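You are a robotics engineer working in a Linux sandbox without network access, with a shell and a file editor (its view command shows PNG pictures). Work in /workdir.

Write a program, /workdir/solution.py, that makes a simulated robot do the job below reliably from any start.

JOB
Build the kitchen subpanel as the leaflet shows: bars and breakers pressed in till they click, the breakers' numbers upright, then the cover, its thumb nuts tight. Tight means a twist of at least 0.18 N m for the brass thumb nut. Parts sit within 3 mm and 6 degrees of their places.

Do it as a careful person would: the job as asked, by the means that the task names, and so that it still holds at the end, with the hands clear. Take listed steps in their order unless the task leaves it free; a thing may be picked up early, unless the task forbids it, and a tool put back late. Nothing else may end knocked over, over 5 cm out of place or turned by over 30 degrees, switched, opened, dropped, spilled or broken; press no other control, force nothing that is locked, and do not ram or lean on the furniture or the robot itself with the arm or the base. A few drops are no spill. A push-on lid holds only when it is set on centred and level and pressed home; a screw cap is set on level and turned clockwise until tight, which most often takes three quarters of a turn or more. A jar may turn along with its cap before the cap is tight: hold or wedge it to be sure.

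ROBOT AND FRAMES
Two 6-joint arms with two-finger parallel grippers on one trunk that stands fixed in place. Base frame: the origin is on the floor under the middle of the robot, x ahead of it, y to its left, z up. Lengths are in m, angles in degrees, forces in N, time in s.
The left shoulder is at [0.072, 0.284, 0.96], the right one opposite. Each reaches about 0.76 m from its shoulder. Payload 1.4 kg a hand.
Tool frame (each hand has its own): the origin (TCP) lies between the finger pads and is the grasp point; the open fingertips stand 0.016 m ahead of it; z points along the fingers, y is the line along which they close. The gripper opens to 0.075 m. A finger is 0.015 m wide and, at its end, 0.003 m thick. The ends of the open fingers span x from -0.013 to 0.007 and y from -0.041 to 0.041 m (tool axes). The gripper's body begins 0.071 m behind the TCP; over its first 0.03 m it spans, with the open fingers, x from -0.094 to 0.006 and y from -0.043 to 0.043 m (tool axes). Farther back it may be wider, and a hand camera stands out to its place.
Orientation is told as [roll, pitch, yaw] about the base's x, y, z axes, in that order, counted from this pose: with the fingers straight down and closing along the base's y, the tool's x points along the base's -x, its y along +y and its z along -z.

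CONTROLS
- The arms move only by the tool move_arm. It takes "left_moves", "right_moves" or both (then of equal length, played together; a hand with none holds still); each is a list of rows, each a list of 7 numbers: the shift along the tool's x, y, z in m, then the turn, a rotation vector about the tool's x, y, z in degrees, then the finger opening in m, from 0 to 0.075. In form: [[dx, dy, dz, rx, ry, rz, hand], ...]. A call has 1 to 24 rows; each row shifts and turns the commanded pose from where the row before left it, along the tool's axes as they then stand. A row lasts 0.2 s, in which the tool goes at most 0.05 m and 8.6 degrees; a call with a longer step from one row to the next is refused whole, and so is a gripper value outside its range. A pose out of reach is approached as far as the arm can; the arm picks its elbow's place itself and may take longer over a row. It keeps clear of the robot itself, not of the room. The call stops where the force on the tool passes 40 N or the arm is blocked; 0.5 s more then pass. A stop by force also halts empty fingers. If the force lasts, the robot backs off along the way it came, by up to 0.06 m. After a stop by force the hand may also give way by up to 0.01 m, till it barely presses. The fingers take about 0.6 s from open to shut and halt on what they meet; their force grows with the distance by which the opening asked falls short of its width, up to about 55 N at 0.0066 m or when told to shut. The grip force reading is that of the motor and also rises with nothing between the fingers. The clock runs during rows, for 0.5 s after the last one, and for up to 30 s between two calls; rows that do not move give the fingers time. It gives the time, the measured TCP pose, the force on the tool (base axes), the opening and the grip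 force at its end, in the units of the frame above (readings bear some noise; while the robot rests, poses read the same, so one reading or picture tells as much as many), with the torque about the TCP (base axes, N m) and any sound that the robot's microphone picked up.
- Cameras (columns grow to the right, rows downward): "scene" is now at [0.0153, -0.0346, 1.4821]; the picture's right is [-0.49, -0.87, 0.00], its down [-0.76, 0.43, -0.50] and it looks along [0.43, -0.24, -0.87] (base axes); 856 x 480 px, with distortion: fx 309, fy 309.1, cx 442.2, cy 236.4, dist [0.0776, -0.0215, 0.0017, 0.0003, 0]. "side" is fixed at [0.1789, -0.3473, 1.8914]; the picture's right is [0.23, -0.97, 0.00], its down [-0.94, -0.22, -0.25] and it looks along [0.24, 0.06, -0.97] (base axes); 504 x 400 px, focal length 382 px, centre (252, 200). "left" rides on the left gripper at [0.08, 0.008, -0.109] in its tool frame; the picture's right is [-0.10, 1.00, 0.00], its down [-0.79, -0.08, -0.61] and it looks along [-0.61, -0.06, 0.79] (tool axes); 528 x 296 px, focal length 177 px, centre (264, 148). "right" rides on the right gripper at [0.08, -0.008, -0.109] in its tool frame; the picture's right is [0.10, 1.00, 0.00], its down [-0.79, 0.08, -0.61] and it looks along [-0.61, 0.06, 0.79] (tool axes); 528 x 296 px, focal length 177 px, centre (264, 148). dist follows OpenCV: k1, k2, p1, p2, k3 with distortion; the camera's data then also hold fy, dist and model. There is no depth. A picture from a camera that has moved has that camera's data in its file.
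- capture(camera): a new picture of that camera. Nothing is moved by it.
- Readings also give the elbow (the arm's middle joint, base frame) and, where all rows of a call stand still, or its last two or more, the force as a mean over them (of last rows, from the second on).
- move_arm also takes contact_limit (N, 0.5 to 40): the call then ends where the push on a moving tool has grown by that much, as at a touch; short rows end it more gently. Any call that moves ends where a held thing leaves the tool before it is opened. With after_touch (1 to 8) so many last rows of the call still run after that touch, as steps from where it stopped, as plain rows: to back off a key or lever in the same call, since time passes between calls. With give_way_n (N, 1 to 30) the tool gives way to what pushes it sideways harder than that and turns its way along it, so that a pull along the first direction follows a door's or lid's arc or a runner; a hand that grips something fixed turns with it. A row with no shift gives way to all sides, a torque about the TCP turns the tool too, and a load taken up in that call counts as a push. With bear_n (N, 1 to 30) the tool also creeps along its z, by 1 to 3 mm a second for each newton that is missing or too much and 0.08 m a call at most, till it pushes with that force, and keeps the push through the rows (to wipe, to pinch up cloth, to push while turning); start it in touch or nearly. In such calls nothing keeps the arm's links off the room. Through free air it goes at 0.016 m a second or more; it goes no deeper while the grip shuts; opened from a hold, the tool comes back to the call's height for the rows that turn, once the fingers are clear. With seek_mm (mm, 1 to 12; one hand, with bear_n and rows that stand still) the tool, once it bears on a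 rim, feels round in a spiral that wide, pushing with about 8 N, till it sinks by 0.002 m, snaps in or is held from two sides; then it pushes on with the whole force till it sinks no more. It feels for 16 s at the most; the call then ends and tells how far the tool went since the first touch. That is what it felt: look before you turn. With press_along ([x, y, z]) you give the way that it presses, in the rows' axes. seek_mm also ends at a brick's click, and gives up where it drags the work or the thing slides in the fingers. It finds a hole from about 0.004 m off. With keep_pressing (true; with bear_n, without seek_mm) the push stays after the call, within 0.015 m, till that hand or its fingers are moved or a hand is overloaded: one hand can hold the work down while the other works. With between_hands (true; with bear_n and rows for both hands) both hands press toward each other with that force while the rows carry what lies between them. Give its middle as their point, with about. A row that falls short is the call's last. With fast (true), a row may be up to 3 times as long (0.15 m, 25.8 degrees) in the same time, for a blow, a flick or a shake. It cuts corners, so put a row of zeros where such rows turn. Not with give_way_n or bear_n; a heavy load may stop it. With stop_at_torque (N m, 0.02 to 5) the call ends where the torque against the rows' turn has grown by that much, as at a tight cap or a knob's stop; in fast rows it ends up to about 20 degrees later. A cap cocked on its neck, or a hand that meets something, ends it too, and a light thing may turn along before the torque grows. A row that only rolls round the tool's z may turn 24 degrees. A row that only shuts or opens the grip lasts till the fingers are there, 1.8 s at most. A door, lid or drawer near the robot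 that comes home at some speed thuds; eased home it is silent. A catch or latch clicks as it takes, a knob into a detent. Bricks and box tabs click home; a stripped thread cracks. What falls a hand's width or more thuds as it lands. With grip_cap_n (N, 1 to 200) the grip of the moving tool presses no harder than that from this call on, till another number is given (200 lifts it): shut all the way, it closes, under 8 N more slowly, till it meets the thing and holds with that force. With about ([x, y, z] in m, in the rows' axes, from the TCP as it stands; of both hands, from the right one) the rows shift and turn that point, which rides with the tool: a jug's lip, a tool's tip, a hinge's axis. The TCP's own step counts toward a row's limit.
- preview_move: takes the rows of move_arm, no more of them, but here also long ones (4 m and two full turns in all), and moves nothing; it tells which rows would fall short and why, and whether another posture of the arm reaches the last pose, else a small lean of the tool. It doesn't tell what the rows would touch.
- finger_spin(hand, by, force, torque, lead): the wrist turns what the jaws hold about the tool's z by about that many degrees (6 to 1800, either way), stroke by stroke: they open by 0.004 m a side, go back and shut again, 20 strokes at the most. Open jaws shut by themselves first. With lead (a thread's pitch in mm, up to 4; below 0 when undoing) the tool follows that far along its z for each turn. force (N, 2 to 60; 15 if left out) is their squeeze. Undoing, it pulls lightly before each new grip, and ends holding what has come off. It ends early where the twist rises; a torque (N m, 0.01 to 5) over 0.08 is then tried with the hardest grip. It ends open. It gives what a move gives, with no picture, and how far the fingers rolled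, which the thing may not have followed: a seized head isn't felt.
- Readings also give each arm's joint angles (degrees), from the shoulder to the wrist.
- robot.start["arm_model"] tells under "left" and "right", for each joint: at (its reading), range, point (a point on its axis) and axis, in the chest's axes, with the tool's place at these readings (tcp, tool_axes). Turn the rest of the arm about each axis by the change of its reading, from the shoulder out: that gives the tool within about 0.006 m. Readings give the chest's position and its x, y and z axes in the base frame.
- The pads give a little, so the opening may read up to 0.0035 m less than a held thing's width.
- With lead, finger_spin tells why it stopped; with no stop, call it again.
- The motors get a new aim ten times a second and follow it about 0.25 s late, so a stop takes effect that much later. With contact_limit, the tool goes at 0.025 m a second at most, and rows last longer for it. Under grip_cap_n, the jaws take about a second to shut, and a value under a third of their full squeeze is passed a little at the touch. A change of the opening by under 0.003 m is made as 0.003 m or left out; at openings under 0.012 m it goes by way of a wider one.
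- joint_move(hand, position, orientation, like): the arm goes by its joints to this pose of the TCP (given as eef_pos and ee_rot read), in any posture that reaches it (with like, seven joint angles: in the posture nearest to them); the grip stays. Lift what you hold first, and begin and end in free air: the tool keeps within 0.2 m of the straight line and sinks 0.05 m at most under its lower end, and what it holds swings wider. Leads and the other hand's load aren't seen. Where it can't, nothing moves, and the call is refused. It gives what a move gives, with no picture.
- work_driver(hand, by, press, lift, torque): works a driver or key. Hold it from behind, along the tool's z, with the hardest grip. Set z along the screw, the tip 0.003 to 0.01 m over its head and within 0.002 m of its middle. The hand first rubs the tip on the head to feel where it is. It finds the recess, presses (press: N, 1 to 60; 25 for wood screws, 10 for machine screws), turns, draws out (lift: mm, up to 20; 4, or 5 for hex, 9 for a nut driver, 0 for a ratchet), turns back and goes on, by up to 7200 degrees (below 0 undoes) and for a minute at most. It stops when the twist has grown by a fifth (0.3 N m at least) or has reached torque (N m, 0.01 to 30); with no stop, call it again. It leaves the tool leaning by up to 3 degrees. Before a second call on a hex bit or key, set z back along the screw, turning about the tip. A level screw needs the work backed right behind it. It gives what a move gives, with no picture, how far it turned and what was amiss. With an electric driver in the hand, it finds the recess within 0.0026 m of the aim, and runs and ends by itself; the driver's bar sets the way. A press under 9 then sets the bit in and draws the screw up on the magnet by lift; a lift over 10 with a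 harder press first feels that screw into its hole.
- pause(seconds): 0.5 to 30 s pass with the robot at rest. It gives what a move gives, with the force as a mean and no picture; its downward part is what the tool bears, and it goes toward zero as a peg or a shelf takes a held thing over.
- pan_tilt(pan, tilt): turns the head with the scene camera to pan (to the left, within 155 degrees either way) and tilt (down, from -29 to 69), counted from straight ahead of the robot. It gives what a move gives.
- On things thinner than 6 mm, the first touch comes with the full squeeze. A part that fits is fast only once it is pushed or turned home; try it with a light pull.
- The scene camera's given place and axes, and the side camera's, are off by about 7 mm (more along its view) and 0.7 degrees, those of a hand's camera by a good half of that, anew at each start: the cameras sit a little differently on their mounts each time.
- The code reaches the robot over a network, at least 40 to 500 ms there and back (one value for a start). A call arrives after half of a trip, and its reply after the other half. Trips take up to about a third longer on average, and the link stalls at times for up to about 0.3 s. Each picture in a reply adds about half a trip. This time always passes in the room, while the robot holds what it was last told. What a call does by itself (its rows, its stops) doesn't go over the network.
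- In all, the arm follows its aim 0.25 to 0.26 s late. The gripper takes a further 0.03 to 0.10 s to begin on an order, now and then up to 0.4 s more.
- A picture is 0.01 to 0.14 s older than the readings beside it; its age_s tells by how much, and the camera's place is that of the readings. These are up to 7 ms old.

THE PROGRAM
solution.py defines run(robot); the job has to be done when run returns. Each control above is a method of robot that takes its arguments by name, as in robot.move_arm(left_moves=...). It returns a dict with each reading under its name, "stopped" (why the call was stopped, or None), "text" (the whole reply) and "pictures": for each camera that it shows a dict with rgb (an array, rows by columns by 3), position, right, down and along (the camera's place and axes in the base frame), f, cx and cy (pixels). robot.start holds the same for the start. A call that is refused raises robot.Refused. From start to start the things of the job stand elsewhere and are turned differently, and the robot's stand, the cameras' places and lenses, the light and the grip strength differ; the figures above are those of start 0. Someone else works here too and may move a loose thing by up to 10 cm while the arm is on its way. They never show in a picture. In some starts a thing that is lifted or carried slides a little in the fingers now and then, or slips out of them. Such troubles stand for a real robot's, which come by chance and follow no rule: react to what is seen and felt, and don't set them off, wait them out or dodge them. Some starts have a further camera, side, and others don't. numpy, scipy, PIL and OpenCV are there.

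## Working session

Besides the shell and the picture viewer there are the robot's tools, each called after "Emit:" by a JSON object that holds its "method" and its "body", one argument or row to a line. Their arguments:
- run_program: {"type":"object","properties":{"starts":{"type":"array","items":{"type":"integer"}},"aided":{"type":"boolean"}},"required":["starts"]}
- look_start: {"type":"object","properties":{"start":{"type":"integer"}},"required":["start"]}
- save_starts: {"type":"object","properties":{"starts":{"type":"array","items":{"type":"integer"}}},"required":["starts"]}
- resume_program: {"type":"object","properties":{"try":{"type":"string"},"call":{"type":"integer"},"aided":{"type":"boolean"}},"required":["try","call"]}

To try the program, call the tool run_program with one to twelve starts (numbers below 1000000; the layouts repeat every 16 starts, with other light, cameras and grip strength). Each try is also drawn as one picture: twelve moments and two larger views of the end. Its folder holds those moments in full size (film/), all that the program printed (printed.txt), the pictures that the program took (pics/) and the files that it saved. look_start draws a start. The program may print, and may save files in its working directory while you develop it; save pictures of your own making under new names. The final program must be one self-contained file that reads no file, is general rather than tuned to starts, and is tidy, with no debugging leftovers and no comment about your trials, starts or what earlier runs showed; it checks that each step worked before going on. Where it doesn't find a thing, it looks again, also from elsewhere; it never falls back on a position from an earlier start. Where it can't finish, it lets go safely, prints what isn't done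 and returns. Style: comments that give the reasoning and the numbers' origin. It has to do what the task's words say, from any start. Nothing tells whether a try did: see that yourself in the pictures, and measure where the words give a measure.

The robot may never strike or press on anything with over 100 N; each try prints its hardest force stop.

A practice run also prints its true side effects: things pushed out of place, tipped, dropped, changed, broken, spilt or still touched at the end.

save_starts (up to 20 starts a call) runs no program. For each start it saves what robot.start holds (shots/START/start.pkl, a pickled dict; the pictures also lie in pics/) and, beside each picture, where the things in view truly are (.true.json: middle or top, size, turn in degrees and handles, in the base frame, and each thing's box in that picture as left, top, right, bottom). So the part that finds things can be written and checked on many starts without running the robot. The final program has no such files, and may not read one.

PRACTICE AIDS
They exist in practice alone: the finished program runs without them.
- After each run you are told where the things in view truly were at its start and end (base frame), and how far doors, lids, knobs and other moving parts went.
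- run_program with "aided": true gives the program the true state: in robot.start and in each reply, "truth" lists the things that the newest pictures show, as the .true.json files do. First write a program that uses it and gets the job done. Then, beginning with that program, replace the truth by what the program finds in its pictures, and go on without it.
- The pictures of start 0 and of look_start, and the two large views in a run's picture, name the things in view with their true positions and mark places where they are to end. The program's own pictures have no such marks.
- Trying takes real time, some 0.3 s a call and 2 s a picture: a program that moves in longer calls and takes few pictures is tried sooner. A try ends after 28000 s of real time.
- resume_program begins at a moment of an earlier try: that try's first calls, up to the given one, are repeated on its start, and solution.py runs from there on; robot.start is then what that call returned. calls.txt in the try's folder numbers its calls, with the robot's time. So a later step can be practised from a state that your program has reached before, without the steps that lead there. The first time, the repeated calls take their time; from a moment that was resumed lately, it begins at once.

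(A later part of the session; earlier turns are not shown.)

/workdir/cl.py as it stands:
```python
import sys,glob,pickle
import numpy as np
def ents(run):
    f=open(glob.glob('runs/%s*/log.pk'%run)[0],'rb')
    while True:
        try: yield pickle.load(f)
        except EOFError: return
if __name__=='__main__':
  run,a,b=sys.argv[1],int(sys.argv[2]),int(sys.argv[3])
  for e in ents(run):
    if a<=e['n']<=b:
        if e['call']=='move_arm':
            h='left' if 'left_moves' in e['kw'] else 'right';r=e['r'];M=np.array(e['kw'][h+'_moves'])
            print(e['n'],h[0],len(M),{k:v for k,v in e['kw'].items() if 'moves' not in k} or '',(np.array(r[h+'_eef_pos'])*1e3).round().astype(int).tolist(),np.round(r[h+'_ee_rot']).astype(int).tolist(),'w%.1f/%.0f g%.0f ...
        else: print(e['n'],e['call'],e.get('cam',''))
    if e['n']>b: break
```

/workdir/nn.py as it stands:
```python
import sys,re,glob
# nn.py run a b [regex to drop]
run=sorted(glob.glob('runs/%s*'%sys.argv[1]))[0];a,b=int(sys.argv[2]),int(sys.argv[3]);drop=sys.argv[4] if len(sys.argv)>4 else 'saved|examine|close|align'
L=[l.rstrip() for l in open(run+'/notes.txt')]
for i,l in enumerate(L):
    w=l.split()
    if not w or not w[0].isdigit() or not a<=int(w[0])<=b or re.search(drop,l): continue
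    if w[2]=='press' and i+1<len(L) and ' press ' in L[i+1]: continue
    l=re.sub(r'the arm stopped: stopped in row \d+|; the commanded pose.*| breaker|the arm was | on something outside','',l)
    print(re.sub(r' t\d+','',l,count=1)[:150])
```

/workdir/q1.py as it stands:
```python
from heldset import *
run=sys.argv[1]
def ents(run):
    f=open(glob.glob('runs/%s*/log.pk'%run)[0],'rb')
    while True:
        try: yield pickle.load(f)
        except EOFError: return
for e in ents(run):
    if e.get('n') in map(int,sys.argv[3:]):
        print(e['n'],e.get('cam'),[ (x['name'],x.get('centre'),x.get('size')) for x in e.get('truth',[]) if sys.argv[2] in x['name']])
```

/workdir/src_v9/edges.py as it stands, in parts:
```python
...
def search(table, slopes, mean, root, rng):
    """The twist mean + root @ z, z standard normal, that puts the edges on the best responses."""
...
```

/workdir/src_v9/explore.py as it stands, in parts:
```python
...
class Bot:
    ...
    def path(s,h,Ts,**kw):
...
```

```bash
cd /workdir; python nn.py 041_start36 100 260 'saved|examine|close|align|next|fingertip' | cut -c1-140; echo; python nn.py 041_start42 840 1010 'saved|examine|close|align|next|fingertip'| cut -c1-140
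```

```text
101 watch [-0.2 -0.5 0.8 0.6 -0.4 -0.1] held 0.92 [0.4 -0.1 0.8 0.3 -1.1 0.4]  1426 0.73 T[-0.8 -0.4 1.0]
108 worked [5.9 0.4 5.2 4.8]
109 watch [0.4 2.6 2.4 1.1 -0.6 0.5] held 0.91 [0.4 -0.0 0.6 0.4 -1.0 0.3]  1365 0.71 T[-0.6 -0.4 1.4]
114 seated [2.4 0.9 0.7 0.5 -3.8 0.8] [1.59] [0.85] True right lean 30 T[-1.6 -0.7 0.3]
125 press 13.2 [-0.11 -0.10 -1.00] [0.4 0.4] [13 19 19 10 10] None snap
127 plan neutral bar U[426 51]-rx20/20-U
134 gripped [-0.8 0.2 0.6 -0.0 -0.2 -0.0] w 12.9 of 14.0, open 20 [0 0 20]
135 carry to 1 0.6
137 watch [7.4 4.5 26.1 1.5 -2.4 -0.1] held 0.69 [0.3 0.1 0.2 0.0 -0.1 0.1]  1561 0.64 T[0.1 -1.1 -0.0]
139 watch [0.9 0.7 1.9 0.1 -0.4 0.2] held 0.70 [0.2 0.1 0.2 0.0 -0.1 0.1]  1525 0.60 T[0.5 -1.2 0.0]
146 worked [1.3 -3.0 1.0 0.1]
147 watch [-0.1 0.5 0.3 -0.1 0.2 0.4] held 0.69 [0.2 0.2 0.2 0.1 -0.1 0.2]  1422 0.57 T[0.0 -0.5 -0.3]
152 seated [0.8 0.2 0.0 -0.1 -2.1 0.3] [1.00] [0.84] True right lean 14 T[-0.4 -0.2 -0.0]
163 press 31.7 [0.05 -0.05 -1.00] [-1.9 0.1] [32 32 32 30 29] stopped in row 13 (right hand): blocked (hand)
165 NOT FAST neutral bar
168 seated [0.6 0.3 -0.2 0.0 -1.0 0.4] [0.92] [0.77] True right lean 14 T[-0.4 -0.3 0.2]
183 press 32.0 [0.21 0.06 -1.00] [-4.1 -4.1] [32 30 24 32 32] None
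185 NOT FAST neutral bar
188 seated [0.8 0.2 -0.1 -0.1 -1.9 0.3] [0.97] [0.81] True right lean 14 T[-0.4 -0.2 0.1]
199 press 32.0 [0.19 0.07 -1.00] [-11.5 -5.8] [32 31 24 32 32] stopped in row 11 (right hand): blocked (hand)
201 NOT FAST neutral bar
201 plan neutral bar U[486 -2]-rx10/11-U
208 gripped [0.7 0.1 1.8 0.1 0.1 0.1] w 12.9 of 14.0, open 34 [0 -1 20]
209 carry to 2 0.2
211 watch [6.2 6.9 25.1 2.5 -1.5 0.7] held 0.75 [0.4 0.1 0.1 0.3 1.0 0.3]  1389 0.64 T[-0.1 -0.3 -0.5]
215 watch [0.9 -0.1 1.4 0.8 -0.7 -0.4] held 0.81 [0.3 0.1 0.2 0.3 0.9 0.4]  1436 0.63 T[0.7 0.5 -0.9]
223 worked [3.6 -2.0 3.6 2.3]
224 watch [1.1 0.4 2.9 0.7 -0.8 -0.2] held 0.74 [0.3 0.1 0.2 0.3 0.9 0.4]  1386 0.63 T[-0.1 -0.2 -0.3]
229 seated [1.0 0.1 0.7 0.1 -1.4 0.6] [1.00] [0.83] True right lean 14 T[-0.8 -1.1 0.3]
233 press 13.8 [-0.02 -0.10 -1.00] [-1.1 1.0] [14 14 14 13 11] None snap
235 plan neutral bar S[418 -57]-rz30/60-E-rx50/40-U-rx0/0-U
243 gripped [0.0 2.0 0.8 -0.6 0.0 -0.2] w 23.3 of 24.0, open 44 [0 0 20]
244 carry to 0 0.0
247 watch [1.6 -13.1 22.0 -3.2 -1.3 0.2] held 0.95 [0.9 0.3 0.3 -0.2 -0.1 -0.5]  0 0.00 T[1.9 3.3 -3.3]
252 down [2.0 0.3 2.6 0.9 -0.2 0.0] [2.0 0.5 1.9 1.1 -0.2 -0.0] [2.9 0.7 3.0 1.4 -0.8 -0.4]
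254 plan neutral bar E[386 -596]-rx50/40-U-rx0/0-U

844 down [1.3 -2.1 -1.1 0.1 0.3 0.2] [0.2 -2.8 -2.6 -0.1 0.6 0.2] [1.3 -4.4 -1.6 -0.3 0.5 0.2]
846 plan blue S[358 -656]-rx50/40-U-ry30/30-U
854 gripped [0.4 1.0 2.0 -0.2 -0.3 0.6] w 39.6 of 40.0, open 60 [-16 -9 15]
855 carry to 0 0.0
858 watch [3.6 -10.0 28.1 -3.5 -0.5 1.2] held 0.84 [0.5 0.2 0.0 -0.3 0.1 0.0]  0 0.00 T[0.9 -0.0 1.5]
862 down [-0.4 -0.5 0.1 -0.3 0.9 -0.0] [-0.9 0.2 -1.5 -0.1 1.0 0.0] [-0.4 0.8 -0.9 0.2 0.9 -0.2]
864 plan blue U[356 -651]-ry30/30-U
872 gripped [-1.0 -0.9 0.5 0.1 -0.3 0.1] w 23.9 of 24.6, open 45 [0 0 16]
873 carry to 0 5.0
875 watch [12.3 8.9 59.4 3.2 -6.3 0.3] held 0.58 [0.2 0.1 0.1 0.6 1.2 -0.9]  1418 0.78 T[-1.6 -0.6 0.3]
883 watch [-2.4 -15.1 -9.3 -2.8 1.6 -0.8] held 0.43 [0.1 0.0 0.0 0.1 1.2 -0.5]  1823 0.67 T[-1.3 0.2 0.8]
887 watch [-2.1 -15.1 -9.4 -2.5 0.9 -0.6] held 0.47 [0.1 0.0 0.1 0.2 1.2 -0.5]  1784 0.70 T[-1.2 0.4 0.9]
891 watch [-1.3 -1.4 -4.9 0.2 0.4 -0.1] held 0.64 [0.2 0.0 0.0 0.5 1.0 -0.7]  1669 0.74 T[-0.9 -0.7 0.4]
897 down [1.1 0.6 -0.0 0.6 0.0 -0.2] [0.6 0.7 -1.1 0.4 0.3 -0.2] [0.9 1.0 -0.8 0.5 0.2 -0.2]
898 watch [1.0 0.3 -0.3 0.5 0.1 -0.3] held 0.64 [0.2 0.0 0.1 0.5 1.0 -0.7]  1650 0.74 T[-1.1 0.1 0.8]
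903 seated [0.7 1.5 0.7 0.9 -0.5 -0.6] [1.12 1.01] [0.78 0.69] True right lean 28 T[-0.4 -0.8 0.8]
912 press 18.6 [-0.16 -0.04 -1.00] [15.5 3.6] [19 27 20 14 17] stopped in row 16 (right hand): blocked (hand)
914 NOT FAST blue
917 seated [1.0 1.5 0.6 1.0 -0.6 -0.9] [1.09 0.99] [0.74 0.66] True right lean 30 T[-0.6 -0.8 0.9]
930 press 17.7 [-0.15 -0.05 -1.00] [12.9 4.0] [18 27 19 13 16] stopped in row 16 (right hand): blocked (hand)
932 NOT FAST blue
935 seated [1.1 1.0 0.7 0.9 -0.6 0.5] [1.12 1.00] [0.81 0.72] True right lean 28 T[-0.7 -1.3 0.8]
945 press 17.8 [-0.18 -0.05 -1.00] [17.0 4.2] [18 27 19 13 16] stopped in row 17 (right hand): blocked (hand)
947 NOT FAST blue
947 plan blue U[537 2]-rx31/30-U-ry30/30-U
954 gripped [1.1 -1.0 2.9 0.1 0.8 -0.1] w 39.3 of 40.0, open 60 [0 0 28]
955 carry to 0 0.0
957 watch [8.1 -6.9 21.3 -3.1 -0.5 0.1] held 0.88 [-0.3 -0.1 -0.4 -0.0 1.1 -0.2]  0 0.00 T[1.3 0.2 2.2]
964 down [0.1 -1.3 0.4 -0.1 -0.2 0.1] [-0.6 0.4 -2.3 0.3 0.0 0.1] [-0.5 0.3 -1.9 0.3 -0.0 0.1]
966 plan blue U[356 -652]-ry30/30-U
975 gripped [1.1 -0.7 0.9 -0.2 0.4 -0.3] w 23.9 of 24.6, open 45 [0 0 16]
976 carry to 0 5.7
978 watch [13.1 8.1 57.3 3.1 -6.4 0.2] held 0.54 [0.2 -0.1 0.3 0.4 1.3 -0.8]  1465 0.78 T[-1.4 -0.9 0.5]
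978 SETBACK blue the grasp doesn't suit the place
980 carry to 0 0.0
982 watch [7.6 -1.4 19.9 -0.7 -3.5 -0.7] held 0.81 [0.1 0.0 0.4 0.6 1.3 -0.8]  0 0.00 T[0.7 3.9 1.7]
988 down [-1.6 0.3 -0.7 0.1 -0.8 0.0] [-1.6 1.0 -1.4 0.3 -0.8 0.0] [-1.4 1.0 -1.1 0.3 -0.9 0.1]
990 plan blue U[355 -653]-ry30/30-U
999 gripped [0.2 -0.3 0.8 0.1 0.1 0.5] w 23.9 of 24.6, open 45 [0 0 16]
1000 carry to 0 5.4
1002 watch [14.9 8.0 58.1 2.5 -6.7 0.3] held 0.59 [-0.6 0.0 -0.2 0.1 1.4 -0.2]  1420 0.79 T[-1.0 -0.1 -0.3]
1002 SETBACK blue the grasp doesn't suit the place
1004 carry to 0 0.0
1006 watch [6.3 -3.7 20.9 -1.1 -3.1 -0.6] held 0.82 [-0.6 0.1 -0.2 0.2 1.1 -0.2]  0 0.00 T[-0.8 3.5 1.6]
```

```bash
cd /workdir; python q1.py 041_start36 neutral 147 152 168 188 224 229 237 238 239 240; grep -E "^(15[2-9]|16[0-5]|17[0-9]|18[0-3]) " runs/041_start36/notes.txt | cut -c1-150; python cl.py 041_start36 152 165; python q1.py 041_start43 neutral $(seq 450 560) | cut -c1-200
```

```text
147 right [('short neutral bar', [0.482, 0.008, 0.766], [0.07, 0.014, 0.024]), ('short neutral bar', [0.414, -0.047, 0.737], [0.07, 0.014, 0.024])]
152 right [('short neutral bar', [0.482, 0.008, 0.766], [0.07, 0.014, 0.024]), ('short neutral bar', [0.414, -0.047, 0.737], [0.07, 0.014, 0.024])]
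168 right [('short neutral bar', [0.482, 0.008, 0.766], [0.07, 0.014, 0.024]), ('short neutral bar', [0.414, -0.047, 0.737], [0.07, 0.014, 0.024])]
188 right [('short neutral bar', [0.482, 0.008, 0.766], [0.07, 0.014, 0.024]), ('short neutral bar', [0.414, -0.047, 0.737], [0.07, 0.014, 0.024])]
224 right [('short neutral bar', [0.481, 0.008, 0.769], [0.07, 0.014, 0.024]), ('short neutral bar', [0.414, -0.047, 0.737], [0.07, 0.014, 0.024])]
229 right [('short neutral bar', [0.482, 0.007, 0.767], [0.07, 0.014, 0.024]), ('short neutral bar', [0.414, -0.047, 0.737], [0.07, 0.014, 0.024])]
237 None []
238 right [('short neutral bar', [0.482, 0.008, 0.766], [0.07, 0.014, 0.024]), ('short neutral bar', [0.414, -0.047, 0.737], [0.07, 0.014, 0.024])]
239 None []
240 None []
152 t340 seated [0.8 0.2 0.0 -0.1 -2.1 0.3] [1.00] [0.84] True right lean 14 T[-0.4 -0.2 -0.0]
159 t354 press 14.3 [0.05 -0.05 -1.00] [-2.4 -0.6] [14 14 14 14 13] None 
161 t363 press 23.8 [0.05 -0.05 -1.00] [-2.2 -0.5] [24 24 24 23 22] None 
162 t369 press 31.7 [0.05 -0.05 -1.00] [-2.7 -0.1] [32 32 32 30 29] stopped in row 24 (right hand): the arm was blocked (hand on something outside); t
163 t372 press 31.7 [0.05 -0.05 -1.00] [-1.9 0.1] [32 32 32 30 29] stopped in row 13 (right hand): the arm was blocked (hand on something outside); th
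165 t375 NOT FAST neutral bar
165 t375 saved neutral bar cpu 66 rss 302
165 t375 fingertip cost 4.1
177 t394 press 14.4 [0.21 0.06 -1.00] [-5.3 -2.6] [14 14 11 14 14] None 
179 t404 press 24.0 [0.21 0.06 -1.00] [-4.1 -3.9] [24 23 18 24 24] None 
181 t415 press 32.0 [0.21 0.06 -1.00] [-4.6 -3.8] [32 30 24 32 32] None 
183 t425 press 32.0 [0.21 0.06 -1.00] [-4.1 -4.1] [32 30 24 32 32] None 
152 capture right
153 r 2  [481, 28, 811] [0, -20, 30] w8.1/8 g0 F [1, 0, 1]  
154 r 2  [478, 27, 808] [0, -19, 29] w8.1/8 g0 F [1, 1, 1]  
155 r 3  [476, 24, 801] [0, -18, 29] w8.1/8 g0 F [-2, -3, 1]  
156 r 2  [476, 24, 801] [0, -18, 29] w8.1/8 g0 F [0, -1, 2]  
157 r 4  [476, 24, 799] [0, -18, 29] w8.1/8 g0 F [2, 0, 5]  
158 r 24  [477, 23, 799] [0, -18, 29] w8.1/8 g0 F [5, 5, 8]  
159 r 1  [477, 23, 798] [0, -18, 29] w8.1/8 g0 F [1, 2, 8]  
160 r 24  [476, 20, 792] [0, -18, 28] w8.1/8 g1 F [-3, 3, 23]  
161 r 12  [477, 23, 798] [0, -18, 29] w8.1/8 g1 F [4, 4, 8]  
162 r 24  [476, 24, 799] [0, -19, 29] w8.1/8 g0 F [-1, -1, 3]  row 24 (right hand): the arm was blocked (hand on something
163 r 24  [477, 24, 799] [0, -18, 29] w7.8/8 g0 F [-3, -2, 3]  row 13 (right hand): the arm was blocked (hand on something
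164 r 1  [477, 24, 800] [0, -18, 29] w7.8/8 g0 F [-3, -2, 4]  
165 r 2  [474, 21, 812] [0, -17, 29] w8.1/8 g0 F [-3, -1, -1]  
450 None []
451 None []
452 None []
453 None []
454 None []
455 None []
456 None []
457 right [('short neutral bar', [0.403, -0.001, 0.742], [0.07, 0.014, 0.024]), ('short neutral bar', [0.482, 0.058, 0.766], [0.07, 0.014, 0.024])]
458 None []
459 None []
460 None []
461 None []
462 None []
463 None []
464 right [('short neutral bar', [0.487, -0.054, 0.78], [0.07, 0.014, 0.024]), ('short neutral bar', [0.482, 0.058, 0.766], [0.07, 0.014, 0.024])]
465 None []
466 None []
467 None []
468 None []
469 right [('short neutral bar', [0.484, -0.057, 0.777], [0.07, 0.014, 0.024]), ('short neutral bar', [0.482, 0.058, 0.766], [0.07, 0.014, 0.024])]
470 None []
471 None []
472 None []
473 None []
474 None []
475 None []
476 None []
477 None []
478 right [('short neutral bar', [0.482, -0.058, 0.766], [0.07, 0.014, 0.024]), ('short neutral bar', [0.482, 0.058, 0.766], [0.07, 0.014, 0.024])]
479 None []
480 None []
481 None []
482 None []
483 right [('short neutral bar', [0.482, -0.058, 0.766], [0.07, 0.014, 0.024]), ('short neutral bar', [0.482, 0.058, 0.766], [0.07, 0.014, 0.024])]
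484 None []
485 None []
486 None []
487 None []
488 None []
489 None []
490 None []
491 None []
492 None []
493 None []
494 None []
495 None []
496 None []
497 None []
498 None []
499 None []
500 right [('short neutral bar', [0.482, -0.058, 0.766], [0.07, 0.014, 0.024]), ('short neutral bar', [0.482, 0.058, 0.766], [0.07, 0.014, 0.024])]
501 None []
502 None []
503 None []
504 None []
505 None []
506 None []
507 None []
508 None []
509 None []
510 None []
511 None []
512 None []
513 None []
514 None []
515 right [('short neutral bar', [0.482, -0.058, 0.766], [0.07, 0.014, 0.024]), ('short neutral bar', [0.482, 0.058, 0.766], [0.07, 0.014, 0.024])]
516 None []
517 None []
518 None []
519 None []
520 None []
521 None []
522 None []
523 None []
524 None []
525 None []
526 None []
527 None []
528 None []
529 None []
530 right [('short neutral bar', [0.482, -0.058, 0.766], [0.07, 0.014, 0.024]), ('short neutral bar', [0.482, 0.058, 0.766], [0.07, 0.014, 0.024])]
531 None []
532 None []
533 None []
534 None []
535 None []
536 None []
537 None []
538 None []
539 None []
540 right [('short neutral bar', [0.486, -0.054, 0.79], [0.07, 0.014, 0.024]), ('short neutral bar', [0.482, 0.058, 0.766], [0.07, 0.014, 0.024])]
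541 None []
542 None []
543 None []
544 None []
545 right [('short neutral bar', [0.484, -0.057, 0.78], [0.07, 0.014, 0.024]), ('short neutral bar', [0.482, 0.058, 0.766], [0.07, 0.014, 0.024])]
546 None []
547 None []
548 None []
549 None []
550 right [('short neutral bar', [0.484, -0.056, 0.78], [0.07, 0.014, 0.024]), ('short neutral bar', [0.482, 0.058, 0.766], [0.07, 0.014, 0.024])]
551 None []
552 None []
553 None []
554 None []
555 None []
556 None []
557 None []
558 None []
559 right [('short neutral bar', [0.481, -0.058, 0.769], [0.07, 0.014, 0.024]), ('short neutral bar', [0.482, 0.058, 0.766], [0.07, 0.014, 0.024])]
560 None []
```

```bash
cd /workdir; cat > prstat.py <<'E'
import sys,glob,re
for run in sorted(glob.glob('runs/%s*'%sys.argv[1])):
    L=[l.rstrip() for l in open(run+'/notes.txt')];name='';o=[]
    for i,l in enumerate(L):
        w=l.split()
        if len(w)<3: continue
        if w[2]=='saved': name=w[3][:2]
        if w[2]=='seated': s=l;n=w[0];hand=re.search(r'(left|right) lean (\d+)',l)
        if w[2]=='press' and ' press ' not in L[i+1]:
            k=1
            while ' press ' in L[i-k]: k+=1
            v=re.findall(r'\[(.*?)\]',l)
            o.append('%s%s%s%s:%d%s%s'%(name,n if 'snap' not in l else '',hand[1][0],hand[2],k,'*' if 'snap' in l else '(%s)'%v[1].replace(' ',','),'B' if 'blocked' in l else ''))
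    print(run[-2:],' '.join(o))
E
python prstat.py 041
```

```text
32 grr28:2* ner10:2* ner12:2* grr16:1* rer24:2* rer16:2* rer14:2* blr22:2* blr14:1* blr14:1* whr20:2* whr14:1*
33 grr40:1* nel12:2* ner12:1* grl28:2* rel20:1* rer28:2* rer26:2* bll24:3* blr24:3* blr18:1* whl26:3*B whr20:2*
34 grr38:3*B nel10:1* ner10:2* grl28:2* rel18:3*B rer28:2* rer24:3*B bll22:2* blr22:2* blr16:2* whl24:2* whr18:1*
36 grr30:2* ne152r14:4(-1.9,0.1)B ne168r14:4(-4.1,-4.1) ne188r14:4(-11.5,-5.8)B ner14:1* ner10:2* grr24:2* rel24:3*B rer20:3* rer16:3*B bll26:3*B blr16:1* blr12:2* whl28:1* whr14:2*
37 grl34:2* nel10:2* ner10:1* grl24:3* rel16:1* rer28:3*B re576r26:4(10.0,3.5)B rer26:3* bll16:2* blr24:2* blr18:1* whl20:1* whr22:2*
38 grl36:1* nel10:1* ner12:2* grl26:3*B rel16:2* rel28:4*B rer28:3*B bl918l18:4(2.5,-1.4)B bl936l18:4(2.1,-2.5)B bl952l18:4(3.2,-2.2)B blr26:2* blr22:3* whl22:2* whr24:3*B
39 gr198l32:4(1.1,2.2)B nel12:1* nel16:1* grl20:2* rel16:2* rel24:2* rel26:3*B bll16:1* bll28:3*B blr28:1* whl18:1* wh1194l30:4(11.6,-1.8)B wh1210l30:4(17.6,-7.2)B wh1227l30:4(12.6,-2.8)B whl30:3*B
42 grr32:2* ner14:2* ner12:2* grr24:3*B rel30:3*B rer20:2* rer18:1* bl903r28:4(15.5,3.6)B bl917r30:4(12.9,4.0)B bl935r28:4(17.0,4.2)B blr30:2* bl1116r18:4(3.7,1.4)B bl1130r18:4(2.4,1.9)B bl1150r18:4(3.1,1.2)B blr18:2* blr16:2* whr28:3*B whr16:1*
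43 gr306l40:4(1.7,-4.3)B nel10:1* ne483r12:4(-2.3,-0.6)B ne500r12:4(-1.1,0.6)B ne515r12:4(-1.7,0.0)B ner12:1*
44 grl38:3*B nel10:1* ner12:1* grl26:2* rel16:2* rer28:2* re580r26:3(13.2,5.6)B re594r26:4(12.7,1.3)B rer26:3*B bll20:1* blr24:2* blr18:1* whl22:2* whr22:3*B
45 grl30:2* nel10:1* nel10:1* grl16:2* rel12:1* rel18:2* rel22:2* bll12:1* bll24:2* blr28:2* whl14:3*B whl28:4*B
47 grl38:2* nel12:1* ner12:1* grl28:2* rel18:2* rer28:3*B rer28:2* bll22:2* blr24:2* blr20:2* whl24:2* whr22:1*
```

```bash
cd /workdir; cat > heard.py <<'E'
import sys,glob
from cl import *
for run in sorted(glob.glob('runs/%s*'%sys.argv[1])):
    r=run[5:];notes=[l.split() for l in open(run+'/notes.txt')];P={int(w[0]) for w in notes if len(w)>2 and w[2]=='press'};o=[]
    for e in ents(r):
        if 'r' in e and e['r'].get('heard') and not('snap' in str(e['r']['heard']) and {e['n'],e['n']+1}&P): o.append('%d:%s'%(e['n'],e['r']['heard']))
    print(r[4:],' '.join(o))
E
python heard.py 041; python cl.py 041_start36 139 148;  python cl.py 041_start43 470 479
```

```text
start32 
start33 1019:pop 1020:snap 1025:pop 1028:snap
start34 
start36 142:snap 209:pop
start37 
start38 623:thud, thud 797:pop
start39 1169:pop 1170:pop 1171:snap
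start42 1171:pop 1172:snap 1293:pop 1294:snap
start43 475:snap 538:pop 613:thud
start44 
start45 1241:pop
start47 849:pop
139 capture right
140 r 4  [478, 4, 791] [-4, -23, 90] w12.9/0 g53 F [-1, 1, 2]  
141 r 2  [478, 5, 790] [-4, -23, 90] w12.9/0 g53 F [-2, -1, 3]  
142 r 8  [477, 5, 787] [-3, -22, 89] w12.9/0 g53 F [-5, -6, 6] snap 
143 r 9  [479, -1, 786] [-3, -22, 89] w12.9/0 g53 F [2, 2, 6]  
144 r 9  [477, 5, 787] [-3, -22, 89] w12.9/0 g53 F [3, -3, 6]  
145 r 6  [477, 3, 786] [-3, -22, 89] w12.9/0 g53 F [0, -1, 5]  
146 r 1  [477, 3, 788] [-3, -22, 89] w12.9/0 g53 F [-7, -5, 2]  
147 capture right
148 r 1  [480, 5, 788] [-3, -22, 89] w28.1/28 g0 F [0, 0, 0]  
470 r 3  [482, -63, 796] [-2, -10, 93] w12.5/0 g60 F [0, 0, 1]  
471 r 3  [482, -64, 793] [-2, -10, 93] w12.5/0 g60 F [-3, 0, 2]  
472 r 2  [482, -64, 793] [-2, -10, 93] w12.5/0 g60 F [-4, -2, 3]  
473 r 10  [480, -61, 791] [-1, -10, 93] w12.5/0 g61 F [4, -2, 7]  
474 r 9  [481, -68, 790] [-1, -9, 93] w12.5/0 g60 F [5, 5, 8]  
475 r 9  [481, -62, 790] [-2, -10, 93] w12.5/0 g60 F [0, -5, 4] snap 
476 r 6  [481, -63, 789] [-2, -9, 93] w12.5/0 g60 F [4, 2, 7]  
477 r 1  [482, -63, 790] [-2, -10, 93] w12.5/0 g60 F [-2, -2, 2]  
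478 capture right
479 r 1  [482, -63, 789] [-2, -9, 93] w27.7/28 g0 F [0, 0, 1]  
```

```bash
cd /workdir; for x in "33 1012 1030" "39 1164 1174" "38 790 800" "45 1234 1244" "47 843 852" "42 1166 1174"; do set -- $x; echo "== $1"; python cl.py 041_start$1 $2 $3 | cut -c1-130; python nn.py 041_start$1 $2 $3 'saved|close|examine' | cut -c1-130; done
```

```text
== 33
1012 l 2  [557, 65, 831] [2, -29, 1] w24.0/0 g58 F [-2, 1, -1]  
1013 l 2  [557, 64, 831] [2, -29, 0] w24.0/0 g58 F [1, 0, 0]  
1014 capture left
1015 l 2  [556, 64, 830] [2, -29, 0] w24.0/0 g59 F [-3, 2, -1]  
1016 l 2  [556, 63, 830] [2, -29, 0] w24.0/0 g58 F [2, 0, 0]  
1017 capture left
1018 l 2  [556, 63, 830] [2, -29, 0] w24.0/0 g58 F [-4, 3, -2]  
1019 l 2  [556, 63, 830] [1, -28, 0] w24.0/0 g58 F [1, 0, 1] pop 
1020 l 2  [554, 63, 830] [1, -28, 1] w24.0/0 g58 F [-1, 1, 0] snap 
1021 l 2  [554, 63, 829] [1, -28, 1] w24.0/0 g58 F [-2, 3, -1]  
1022 capture left
1023 l 3  [553, 63, 825] [1, -28, 1] w24.0/0 g58 F [-4, 3, 0]  
1024 l 2  [553, 63, 824] [1, -27, 1] w24.0/0 g58 F [0, 0, 1]  
1025 l 3  [552, 63, 820] [1, -27, 1] w24.0/0 g58 F [-1, 2, 2] pop 
1026 l 1  [552, 63, 820] [1, -27, 1] w24.0/0 g58 F [-4, 2, 0]  
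1027 capture left
1028 l 1  [552, 59, 822] [0, -27, 1] w39.0/39 g0 F [1, 0, 0] snap 
1029 l 5  [539, 57, 877] [-1, -27, 1] w39.0/39 g0 F [2, -1, -2]  
1030 l 1  [538, 56, 878] [-1, -28, 1] w11.8/12 g0 F [5, -3, 0]  
1014 watch [3.0 2.1 2.2 0.4 -0.6 -0.1] held 0.59 [-0.7 -0.1 -0.2 -0.2 0.7 0.3]  2328 0.77 T[-1.8 -1.2 1.3]
1017 watch [2.5 2.0 2.0 -0.0 -1.0 -0.2] held 0.53 [-0.6 -0.1 0.1 -0.3 1.5 0.3]  2360 0.76 T[-2.1 -0.4 0.5]
1022 watch [-1.1 1.4 0.5 -1.0 0.8 0.7] held 0.55 [-0.7 -0.0 -0.2 -0.1 0.6 0.3]  2405 0.74 T[-1.6 -0.3 1.0]
1026 down [0.1 0.3 2.7 -1.2 0.6 0.6] [-2.1 0.7 -0.7 -1.1 1.1 0.6] [-1.7 0.8 -0.5 -1.1 1.1 0.6]
1027 watch [-2.0 -0.2 -0.1 -1.4 1.1 0.6] held 0.58 [-0.7 0.0 -0.1 -0.3 0.5 0.4]  2434 0.75 T[-1.6 -0.2 0.6]
1029 fingertip cost 5.7
== 39
1164 r 2  [559, 7, 822] [1, -36, 1] w23.8/0 g51 F [-2, -2, 1]  
1165 r 2  [558, 7, 818] [1, -35, 1] w23.8/0 g51 F [-4, -3, 0]  
1166 r 4  [558, 7, 818] [1, -35, 1] w23.8/0 g51 F [-1, -1, 4]  
1167 r 1  [559, 7, 818] [1, -36, 1] w23.8/0 g51 F [-4, -3, 2]  
1168 capture right
1169 r 2  [558, 10, 820] [-3, -38, 2] w23.8/0 g52 F [-5, -5, 0] pop 
1170 r 2  [560, 10, 822] [-3, -39, 2] w23.8/0 g51 F [-6, -4, -1] pop 
1171 r 2  [560, 10, 822] [-3, -39, 2] w23.8/0 g51 F [-5, -6, 0] snap 
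1172 r 2  [561, 10, 822] [-3, -39, 1] w23.8/0 g51 F [-2, -2, -1]  
1173 capture right
1174 r 2  [560, 10, 824] [-2, -38, 1] w23.8/0 g51 F [2, -1, -2]  
1167 down [3.4 0.6 -0.0 0.7 0.3 0.4] [3.2 0.3 -0.5 0.6 0.3 0.4] [3.9 0.4 -0.4 0.6 0.2 0.3]
1168 watch [-6.2 0.2 -1.7 0.4 7.6 0.6] held 0.55 [-2.8 0.1 -0.9 -0.1 -5.2 0.3] slid 1770 0.66 T[3.7 -0.1 1.5]
1173 watch [6.0 -2.6 -4.4 -2.7 -1.2 -1.7] held 0.46 [-0.7 0.1 0.1 0.1 0.6 0.2]  1601 0.64 T[-1.3 0.5 -0.1]
== 38
790 l 14  [553, 98, 872] [-3, 20, 89] w60.0/60 g0 F [-2, 0, 0]  
791 capture left
792 l 1  [553, 98, 872] [-3, 20, 89] w60.0/60 g0 F [2, -1, -1]  
793 l 3  [548, 88, 842] [-2, 20, 89] w60.0/60 g0 F [-2, 0, 0]  
794 l 2  [548, 86, 840] [-2, 21, 89] w60.0/60 g0 F [-9, 1, 0]  
795 l 4  [549, 85, 812] [-2, 20, 88] w60.0/60 g0 F [0, 1, 1]  
796 l 1  [549, 85, 810] [-2, 20, 88] w39.6/0 g50 F [-2, 0, 1]  
797 l 2  [544, 87, 826] [-1, 19, 89] w39.6/0 g50 F [-1, 1, -4] pop 
798 l 11  [363, -109, 834] [-8, 20, 57] w39.4/0 g49 F [-6, 5, 0]  
799 capture left
800 l 2  [356, -108, 819] [-5, 20, 58] w39.4/0 g50 F [-6, 4, 1]  
796 gripped [0.0 0.7 3.3 -0.3 -0.0 0.1] w 39.6 of 40.0, open 60 [0 0 28]
797 carry to 0 0.0
799 watch [15.0 -7.3 28.3 -2.8 -3.6 -0.3] held 0.78 [2.7 -0.1 -8.3 0.0 -0.9 -0.0] slid 495 0.71 T[0.1 -0.6 0.3]
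== 45
1234 l 2  [554, 9, 831] [0, -30, -33] w11.9/12 g0 F [0, 0, 1]  
1235 l 2  [554, 8, 828] [0, -30, -33] w11.9/12 g0 F [1, -1, 1]  
1236 l 2  [555, 8, 827] [0, -30, -32] w11.9/12 g0 F [-6, 4, 2]  
1237 l 5  [555, 7, 826] [0, -30, -32] w11.9/12 g0 F [-4, 3, 6]  
1238 l 18  [556, 6, 826] [0, -30, -32] w11.9/12 g0 F [4, -1, 8]  
1239 l 24  [553, 7, 824] [0, -29, -32] w11.9/12 g0 F [4, -2, 13]  
1240 l 6  [555, 7, 826] [0, -30, -32] w11.9/12 g0 F [3, -1, 7]  
1241 l 24  [560, 7, 827] [0, -31, -32] w11.9/12 g0 F [-5, 1, 3] pop row 14 (left hand): the arm was blocked (hand on something 
1242 l 24  [562, 7, 827] [0, -32, -32] w11.9/12 g0 F [-9, 5, 1] snap row 17 (left hand): the arm was blocked (hand on something 
1243 l 1  [561, 7, 827] [0, -32, -32] w11.9/12 g0 F [-9, 5, 2]  
1244 l 2  [560, 8, 848] [0, -31, -32] w11.9/12 g0 F [-10, 6, 0]  
1242 press 17.9 [-0.17 0.08 -1.00] [12.7 -5.9] [18 27 17 13 19] stopped in row 17 (left hand): blocked (hand)
1244 next cover 1.6 0.0
1244 plan cover U[499 405]-lx10/10-U
== 47
843 capture left
844 l 2  [552, 62, 831] [1, -32, -1] w24.1/0 g58 F [6, -3, -1]  
845 l 2  [552, 62, 831] [0, -32, -1] w24.1/0 g58 F [1, -1, -3]  
846 l 2  [552, 62, 831] [0, -32, -1] w24.1/0 g58 F [5, -3, -3]  
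847 l 2  [552, 62, 831] [0, -32, -1] w24.1/0 g58 F [5, -3, -3]  
848 capture left
849 l 2  [550, 61, 832] [0, -32, -1] w24.1/0 g58 F [7, -4, -2] pop 
850 l 2  [548, 61, 832] [0, -31, -1] w24.0/0 g58 F [1, -1, -2]  
851 l 2  [548, 62, 832] [0, -31, -1] w24.0/0 g58 F [-1, 0, -2]  
852 l 2  [549, 62, 832] [0, -31, -1] w24.0/0 g58 F [-1, 2, -2]  
843 watch [3.7 2.4 -3.2 0.6 -3.6 0.6] held 0.48 [-0.9 -0.1 -0.2 0.0 2.9 -0.2]  2391 0.75 T[-5.8 -1.3 1.8]
848 watch [2.8 2.3 -1.6 -0.0 -5.2 0.2] held 0.52 [-0.6 -0.1 0.4 -0.0 5.4 -0.0]  2421 0.76 T[-6.9 -0.7 1.3]
== 42
1166 r 1  [554, -180, 860] [-5, 28, -91] w59.8/60 g0 F [-4, 0, 1]  
1167 r 3  [546, -173, 828] [-9, 30, -92] w59.8/60 g0 F [3, 0, 0]  
1168 r 3  [546, -164, 810] [-8, 30, -91] w59.8/60 g0 F [0, 0, 1]  
1169 r 2  [546, -165, 809] [-8, 29, -91] w59.8/60 g0 F [-4, -1, 2]  
1170 r 1  [546, -165, 809] [-8, 29, -92] w39.6/0 g55 F [-2, -1, 2]  
1171 r 2  [543, -165, 828] [-9, 28, -92] w39.6/0 g56 F [-4, 0, -3] pop 
1172 r 11  [367, -309, 823] [6, 28, -118] w39.6/0 g56 F [0, 0, 1] snap 
1173 capture right
1174 r 2  [358, -303, 803] [1, 28, -120] w39.6/0 g56 F [-1, 0, 1]  
1170 gripped [0.5 -0.4 -1.2 0.0 -0.3 0.5] w 39.6 of 40.0, open 60 [2 -8 22]
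1171 carry to 0 0.0
1173 watch [19.7 -10.0 32.7 -2.9 -5.6 -0.1] held 0.76 [-0.5 0.1 0.0 -0.1 -0.1 -0.1]  117 0.60 T[0.8 1.5 5.0]
```

```bash
cd /workdir; cat > fin.py <<'E'
import sys,glob
from cl import *
for run in sorted(glob.glob('runs/%s*'%sys.argv[1])):
    r=run[5:];net=0;S={}
    for e in ents(r):
        if 'r' in e: h=str(e['r'].get('heard'));net+=h.count('snap')-h.count('pop')
        elif e.get('truth'):
            tr=[t for t in e['truth'] if 'centre' in t and ('breaker' in t['name'] or ' bar' in t['name']) and t['centre'][2]>.76]
            if len(tr)>=len(S)-1: S=tr
    print(r[4:],'net',net,' '.join('%s%.0f'%(''.join(w[0] for w in t['name'].split()[:1]),t['centre'][2]*1e3-700) for t in sorted(S,key=lambda t:(round(t['centre'][0],2),-t['centre'][1]))))
E
python fin.py 041; python - <<'E'
import sys;sys.path.insert(0,'/workdir')
from cl import *
for e in ents('041_start45'):
    if e.get('truth') and e['n']>1200: print(e['truth'][:3]);break
for e in ents('041_start45'):
    if e['n']==1241: print(e['r']['text'])
E
```

```text
start32 net 12 s66 s66 r79 b79 w79 w79 r79 r79 b79 w79 b79 l66
start33 net 12 s66 s66 r78 b79 w79 w79 r79 r79 b79 w79 b79 l66
start34 net 12 s66 s66 r79 b79 w79 w79 r79 r79 b79 w79 b79 l66
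start36 net 12 s66 s66 r79 b79 w79 w79 r79 r79 b79 w79 b79 l66
start37 net 12 s66 s66 r79 b79 w79 w79 r79 r79 b79 w79 b79 l66
start38 net 10 s66 s66 w79 w79 r79 r79 b79 w80 b79 l66
start39 net 10 b64 s66 s66 r79 b78 w79 w79 r79 r79 w80 b79 l69
start42 net 12 s66 s66 r79 b79 w79 w79 r79 r78 b79 w79 b78 l66
start43 net 2 b64 w64 s66 s66 l67 r64
start44 net 12 s66 s66 r79 b79 w79 w79 r79 r79 b79 w79 b79 l66
start45 net 11 s66 s66 r79 b79 w79 w79 r79 r79 b79 w80 b78 l66
start47 net 11 s66 s66 r79 b78 w79 w79 r79 r79 b79 w79 b79 l66
[{'name': 'grey subpanel cover', 'centre': [0.488, 0.414, 0.74], 'size': [0.3, 0.2, 0.02], 'yaw': 6.0, 'tilt': 0, 'foot_top_z': [0.73, 0.75]}, {'name': 'red breaker', 'centre': [0.55, 0.214, 0.779], 'size': [0.025, 0.076, 0.069], 'yaw': -90.0, 'tilt': 0, 'foot_top_z': [0.744, 0.813]}, {'name': 'blue breaker', 'centre': [0.55, 0.189, 0.779], 'size': [0.025, 0.076, 0.069], 'yaw': -91.0, 'tilt': 0, 'foot_top_z': [0.744, 0.813]}]
t: 2056.1
left_eef_pos: [0.5597, 0.0074, 0.8271]
left_ee_rot: [-0.4, -30.9, -32.2]
left_ft_force: [-5.0, 1.4, 2.8]
left_torque: [-0.02, -0.08, 0.04]
left_gripper_width: 0.0119
left_gripper_force: 0.5
left_joint angles: [30.1, 58.5, 0.0, 55.0, 35.7, 88.5, -1.9]
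left_elbow: [0.272, 0.1771, 1.0981]
right_eef_pos: [0.1497, -0.4959, 1.0294]
right_ee_rot: [0.3, -9.3, -63.1]
right_ft_force: [-0.3, -0.3, -0.5]
right_torque: [0.02, -0.02, -0.01]
right_gripper_width: 0.0388
right_gripper_force: 0.0
right_joint angles: [-65.5, -10.1, 0.0, 101.5, 79.3, 89.3, -2.3]
right_elbow: [0.0489, -0.2759, 1.22]
left joints allow a turn about the tool's z of: [120.0, -120.0]
chest position: [-0.0, 0.0001, 0.9598]
chest axes: [[1.0, 0.0001, 0.0], [-0.0001, 1.0, 0.0], [0.0, 0.0, 1.0]]
head pan, tilt: [-8.7, 52.1]
heard: pop
stops so far: 2
stopped in row 14 (left hand): the arm was blocked (hand on something outside); the commanded pose is now the measured one
```

```bash
cd /workdir; cat > q3.py <<'E'
import sys
from cl import *
# q3.py run name x y a b : truth of the named thing nearest (x,y) mm at captures a..b
run,name,x,y,a,b=sys.argv[1:3]+list(map(float,sys.argv[3:7]));prev=None
for e in ents(run):
    if a<=e['n']<=b and e.get('truth'):
        c=[t for t in e['truth'] if name in t['name'] and 'centre' in t]
        if c:
            t=min(c,key=lambda t:np.hypot(t['centre'][0]*1e3-x,t['centre'][1]*1e3-y));s='%s yaw %.0f tilt %s z %s'%([round(v*1e3) for v in t['centre']],t['yaw'],t['tilt'],[round(v*1e3) for v in t['foot_top_z']])
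            if s!=prev: print(e['n'],s)
            prev=s
    if e['n']>b: break
E
python nn.py 041_start42 1084 1165 'saved|examine|close|align|next|fingertip'| cut -c1-140; python q3.py 041_start42 blue 550 -164 1100 1170; python q3.py 041_start42 blue 550 -13 895 950;  python nn.py 041_start38 700 965 'saved|examine|close|align|next|fingertip|carry|watch|down'| cut -c1-140; python q3.py 041_start38 blue 550 89 700 965
```

```text
1084 plan blue U[354 -652]-ry20/20-U
1092 gripped [1.5 -1.3 0.6 0.2 0.2 0.4] w 23.9 of 24.6, open 45 [0 0 16]
1093 carry to 0 1.0
1095 watch [19.1 6.1 56.4 0.8 -7.3 0.4] held 0.64 [-0.5 0.0 -0.2 -0.2 1.2 0.2]  1970 0.77 T[-1.8 -0.7 0.4]
1101 watch [-0.5 -1.8 -3.6 -0.3 -0.1 -0.1] held 0.66 [-0.6 -0.1 -0.1 -0.3 1.2 0.2]  2390 0.70 T[-1.0 -0.6 1.1]
1104 watch [-1.2 -0.5 -3.9 -0.1 -0.2 -1.3] held 0.72 [-0.6 -0.1 -0.2 -0.4 1.2 0.2]  2385 0.71 T[-1.2 -0.8 0.4]
1110 down [-1.1 -0.0 0.3 -0.1 -0.2 -1.6] [-2.4 -0.2 -1.7 -0.1 0.2 -1.7] [-3.3 -0.0 -1.0 -0.1 0.3 -1.6]
1111 watch [-3.1 -0.4 -0.7 -0.2 0.4 -1.6] held 0.61 [-0.6 -0.1 -0.2 -0.4 1.0 0.2]  2423 0.70 T[-1.2 -0.3 1.2]
1116 seated [-3.4 0.4 1.0 -0.0 3.3 0.3] [0.95 0.84] [0.72 0.62] True right lean 18 T[-4.6 -0.9 3.5]
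1125 press 29.6 [-0.10 -0.02 -1.00] [3.7 1.4] [30 31 30 20 29] stopped in row 13 (right hand): blocked (hand)
1127 NOT FAST blue
1130 seated [-4.4 0.1 0.2 -0.4 3.4 0.8] [0.89 0.79] [0.69 0.61] True right lean 18 T[-4.6 -0.8 4.4]
1145 press 29.6 [-0.09 -0.03 -1.00] [2.4 1.9] [30 31 30 21 29] stopped in row 13 (right hand): blocked (hand)
1147 NOT FAST blue
1150 seated [-4.5 -0.3 -0.7 -0.6 3.1 0.5] [0.89 0.78] [0.66 0.57] True right lean 18 T[-5.3 -0.6 5.2]
1160 press 29.7 [-0.09 -0.02 -1.00] [3.1 1.2] [30 32 30 21 30] stopped in row 13 (right hand): blocked (hand)
1162 NOT FAST blue
1162 plan blue U[538 -151]-rx30/30-U-ry20/20-U
1101 [551, -165, 796] yaw -90 tilt 0 z [761, 830]
1104 [550, -164, 795] yaw -91 tilt 0 z [761, 830]
1111 [546, -164, 791] yaw -92 tilt 2 z [755, 826]
1116 [544, -164, 783] yaw -90 tilt 7 z [744, 821]
1130 [543, -164, 783] yaw -89 tilt 7 z [744, 821]
1150 [542, -164, 783] yaw -89 tilt 7 z [744, 822]
1165 [541, -164, 783] yaw -89 tilt 7 z [744, 822]
898 [550, -11, 790] yaw -90 tilt 2 z [755, 826]
903 [550, -11, 780] yaw -91 tilt 0 z [745, 814]
935 [550, -12, 780] yaw -89 tilt 0 z [745, 814]
950 [550, -11, 780] yaw -91 tilt 0 z [745, 814]
703 find blue False 0
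720 find blue False 0
720 plan blue S[474 -216]-rz10/10-S-lx50/40-U-ly20/20-U
727 gripped [0.6 -1.3 -0.1 0.2 -0.1 0.0] w 44.6 of 45.0, open 65 [0 0 28]
737 plan blue S[371 -85]-lx50/40-U-ly20/20-U
748 gripped [-0.7 0.2 1.1 -0.6 0.3 0.3] w 39.6 of 40.0, open 60 [-16 9 15]
758 plan blue U[369 325]-ly20/20-U
765 gripped [1.6 1.1 1.0 -0.2 0.3 -0.1] w 24.0 of 24.6, open 45 [0 0 16]
788 plan blue U[563 98]-lx20/20-U-ly20/20-U
796 gripped [0.0 0.7 3.3 -0.3 -0.0 0.1] w 39.6 of 40.0, open 60 [0 0 28]
805 plan blue U[370 -88]-ly20/20-U
813 gripped [-5.4 -1.2 -8.9 0.3 -0.9 0.3] w 44.4 of 24.6, open 45 [0 0 16]
815 SETBACK blue the fingers missed
817 plan blue U[371 -89]-ly20/20-U
827 gripped [-3.2 0.4 -8.0 -0.1 -0.7 0.4] w 44.4 of 24.6, open 45 [0 0 16]
829 SETBACK blue the fingers missed
831 plan blue U[371 -89]-ly20/20-U
841 gripped [-3.0 0.1 -8.6 0.2 -0.8 0.2] w 44.4 of 24.6, open 45 [0 0 16]
843 SETBACK blue the fingers missed
845 plan blue U[371 -89]-ly20/20-U
856 gripped [-11.5 -12.5 8.9 3.1 -4.8 -1.2] w 44.4 of 24.6, open 45 [0 0 16]
858 SETBACK blue the fingers missed
860 plan blue U[371 -89]-ly20/20-U
870 gripped [2.0 0.0 0.8 -0.0 0.0 0.1] w 24.0 of 24.6, open 45 [0 0 16]
872 SETBACK blue stopped in row 3 (left hand): the held thing left the tool
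880 find blue True 4 [-199 -93 0 0 0 -34]
880 find blue False 0
880 plan blue U[365 -85]-ly20/20-U
889 gripped [-1.0 0.1 1.1 0.1 -0.2 -0.2] w 24.0 of 24.6, open 45 [0 0 16]
918 seated [-3.1 -1.2 1.6 -1.5 3.0 0.4] [0.70 0.61] [0.61 0.54] True left lean 18 T[-3.7 0.5 3.0]
931 press 29.2 [-0.10 0.04 -1.00] [2.5 -1.4] [29 31 29 20 30] stopped in row 14 (left hand): blocked (hand)
933 NOT FAST blue
936 seated [-3.1 -2.0 1.4 -2.0 3.1 -0.2] [0.68 0.60] [0.63 0.58] True left lean 18 T[-3.8 1.0 3.1]
947 press 29.3 [-0.09 0.06 -1.00] [2.1 -2.5] [29 31 29 20 30] stopped in row 13 (left hand): blocked (hand)
949 NOT FAST blue
952 seated [-3.1 -1.5 2.3 -1.6 2.5 0.3] [0.69 0.60] [0.60 0.56] True left lean 18 T[-3.5 0.6 2.2]
963 press 29.4 [-0.09 0.04 -1.00] [3.2 -2.2] [29 31 29 21 30] stopped in row 14 (left hand): blocked (hand)
965 NOT FAST blue
965 plan blue U[561 98]-lx42/40-U-ly20/20-U
701 [460, -225, 742] yaw -96 tilt 90 z [730, 755]
730 [367, -91, 768] yaw -149 tilt 92 z [752, 785]
741 [358, -95, 742] yaw -31 tilt 90 z [730, 755]
751 [377, 292, 790] yaw -89 tilt 8 z [751, 828]
761 [359, 315, 764] yaw -90 tilt 0 z [730, 799]
768 [560, 84, 845] yaw -90 tilt 5 z [807, 883]
776 [553, 87, 800] yaw -89 tilt 2 z [764, 835]
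781 [553, 86, 802] yaw -90 tilt 1 z [767, 837]
786 [551, 87, 791] yaw -90 tilt 3 z [755, 827]
791 [550, 89, 780] yaw -91 tilt 0 z [745, 814]
799 [368, -102, 793] yaw -121 tilt 5 z [756, 831]
808 [357, -97, 764] yaw -121 tilt 0 z [730, 799]
863 [354, -100, 764] yaw -124 tilt 0 z [730, 799]
876 [351, -93, 764] yaw -124 tilt 0 z [730, 799]
892 [563, 81, 855] yaw -90 tilt 7 z [816, 894]
899 [550, 87, 794] yaw -91 tilt 2 z [758, 830]
904 [551, 86, 793] yaw -89 tilt 2 z [758, 828]
908 [551, 86, 799] yaw -90 tilt 2 z [763, 834]
913 [547, 87, 785] yaw -90 tilt 3 z [749, 822]
918 [545, 89, 783] yaw -90 tilt 7 z [744, 821]
```

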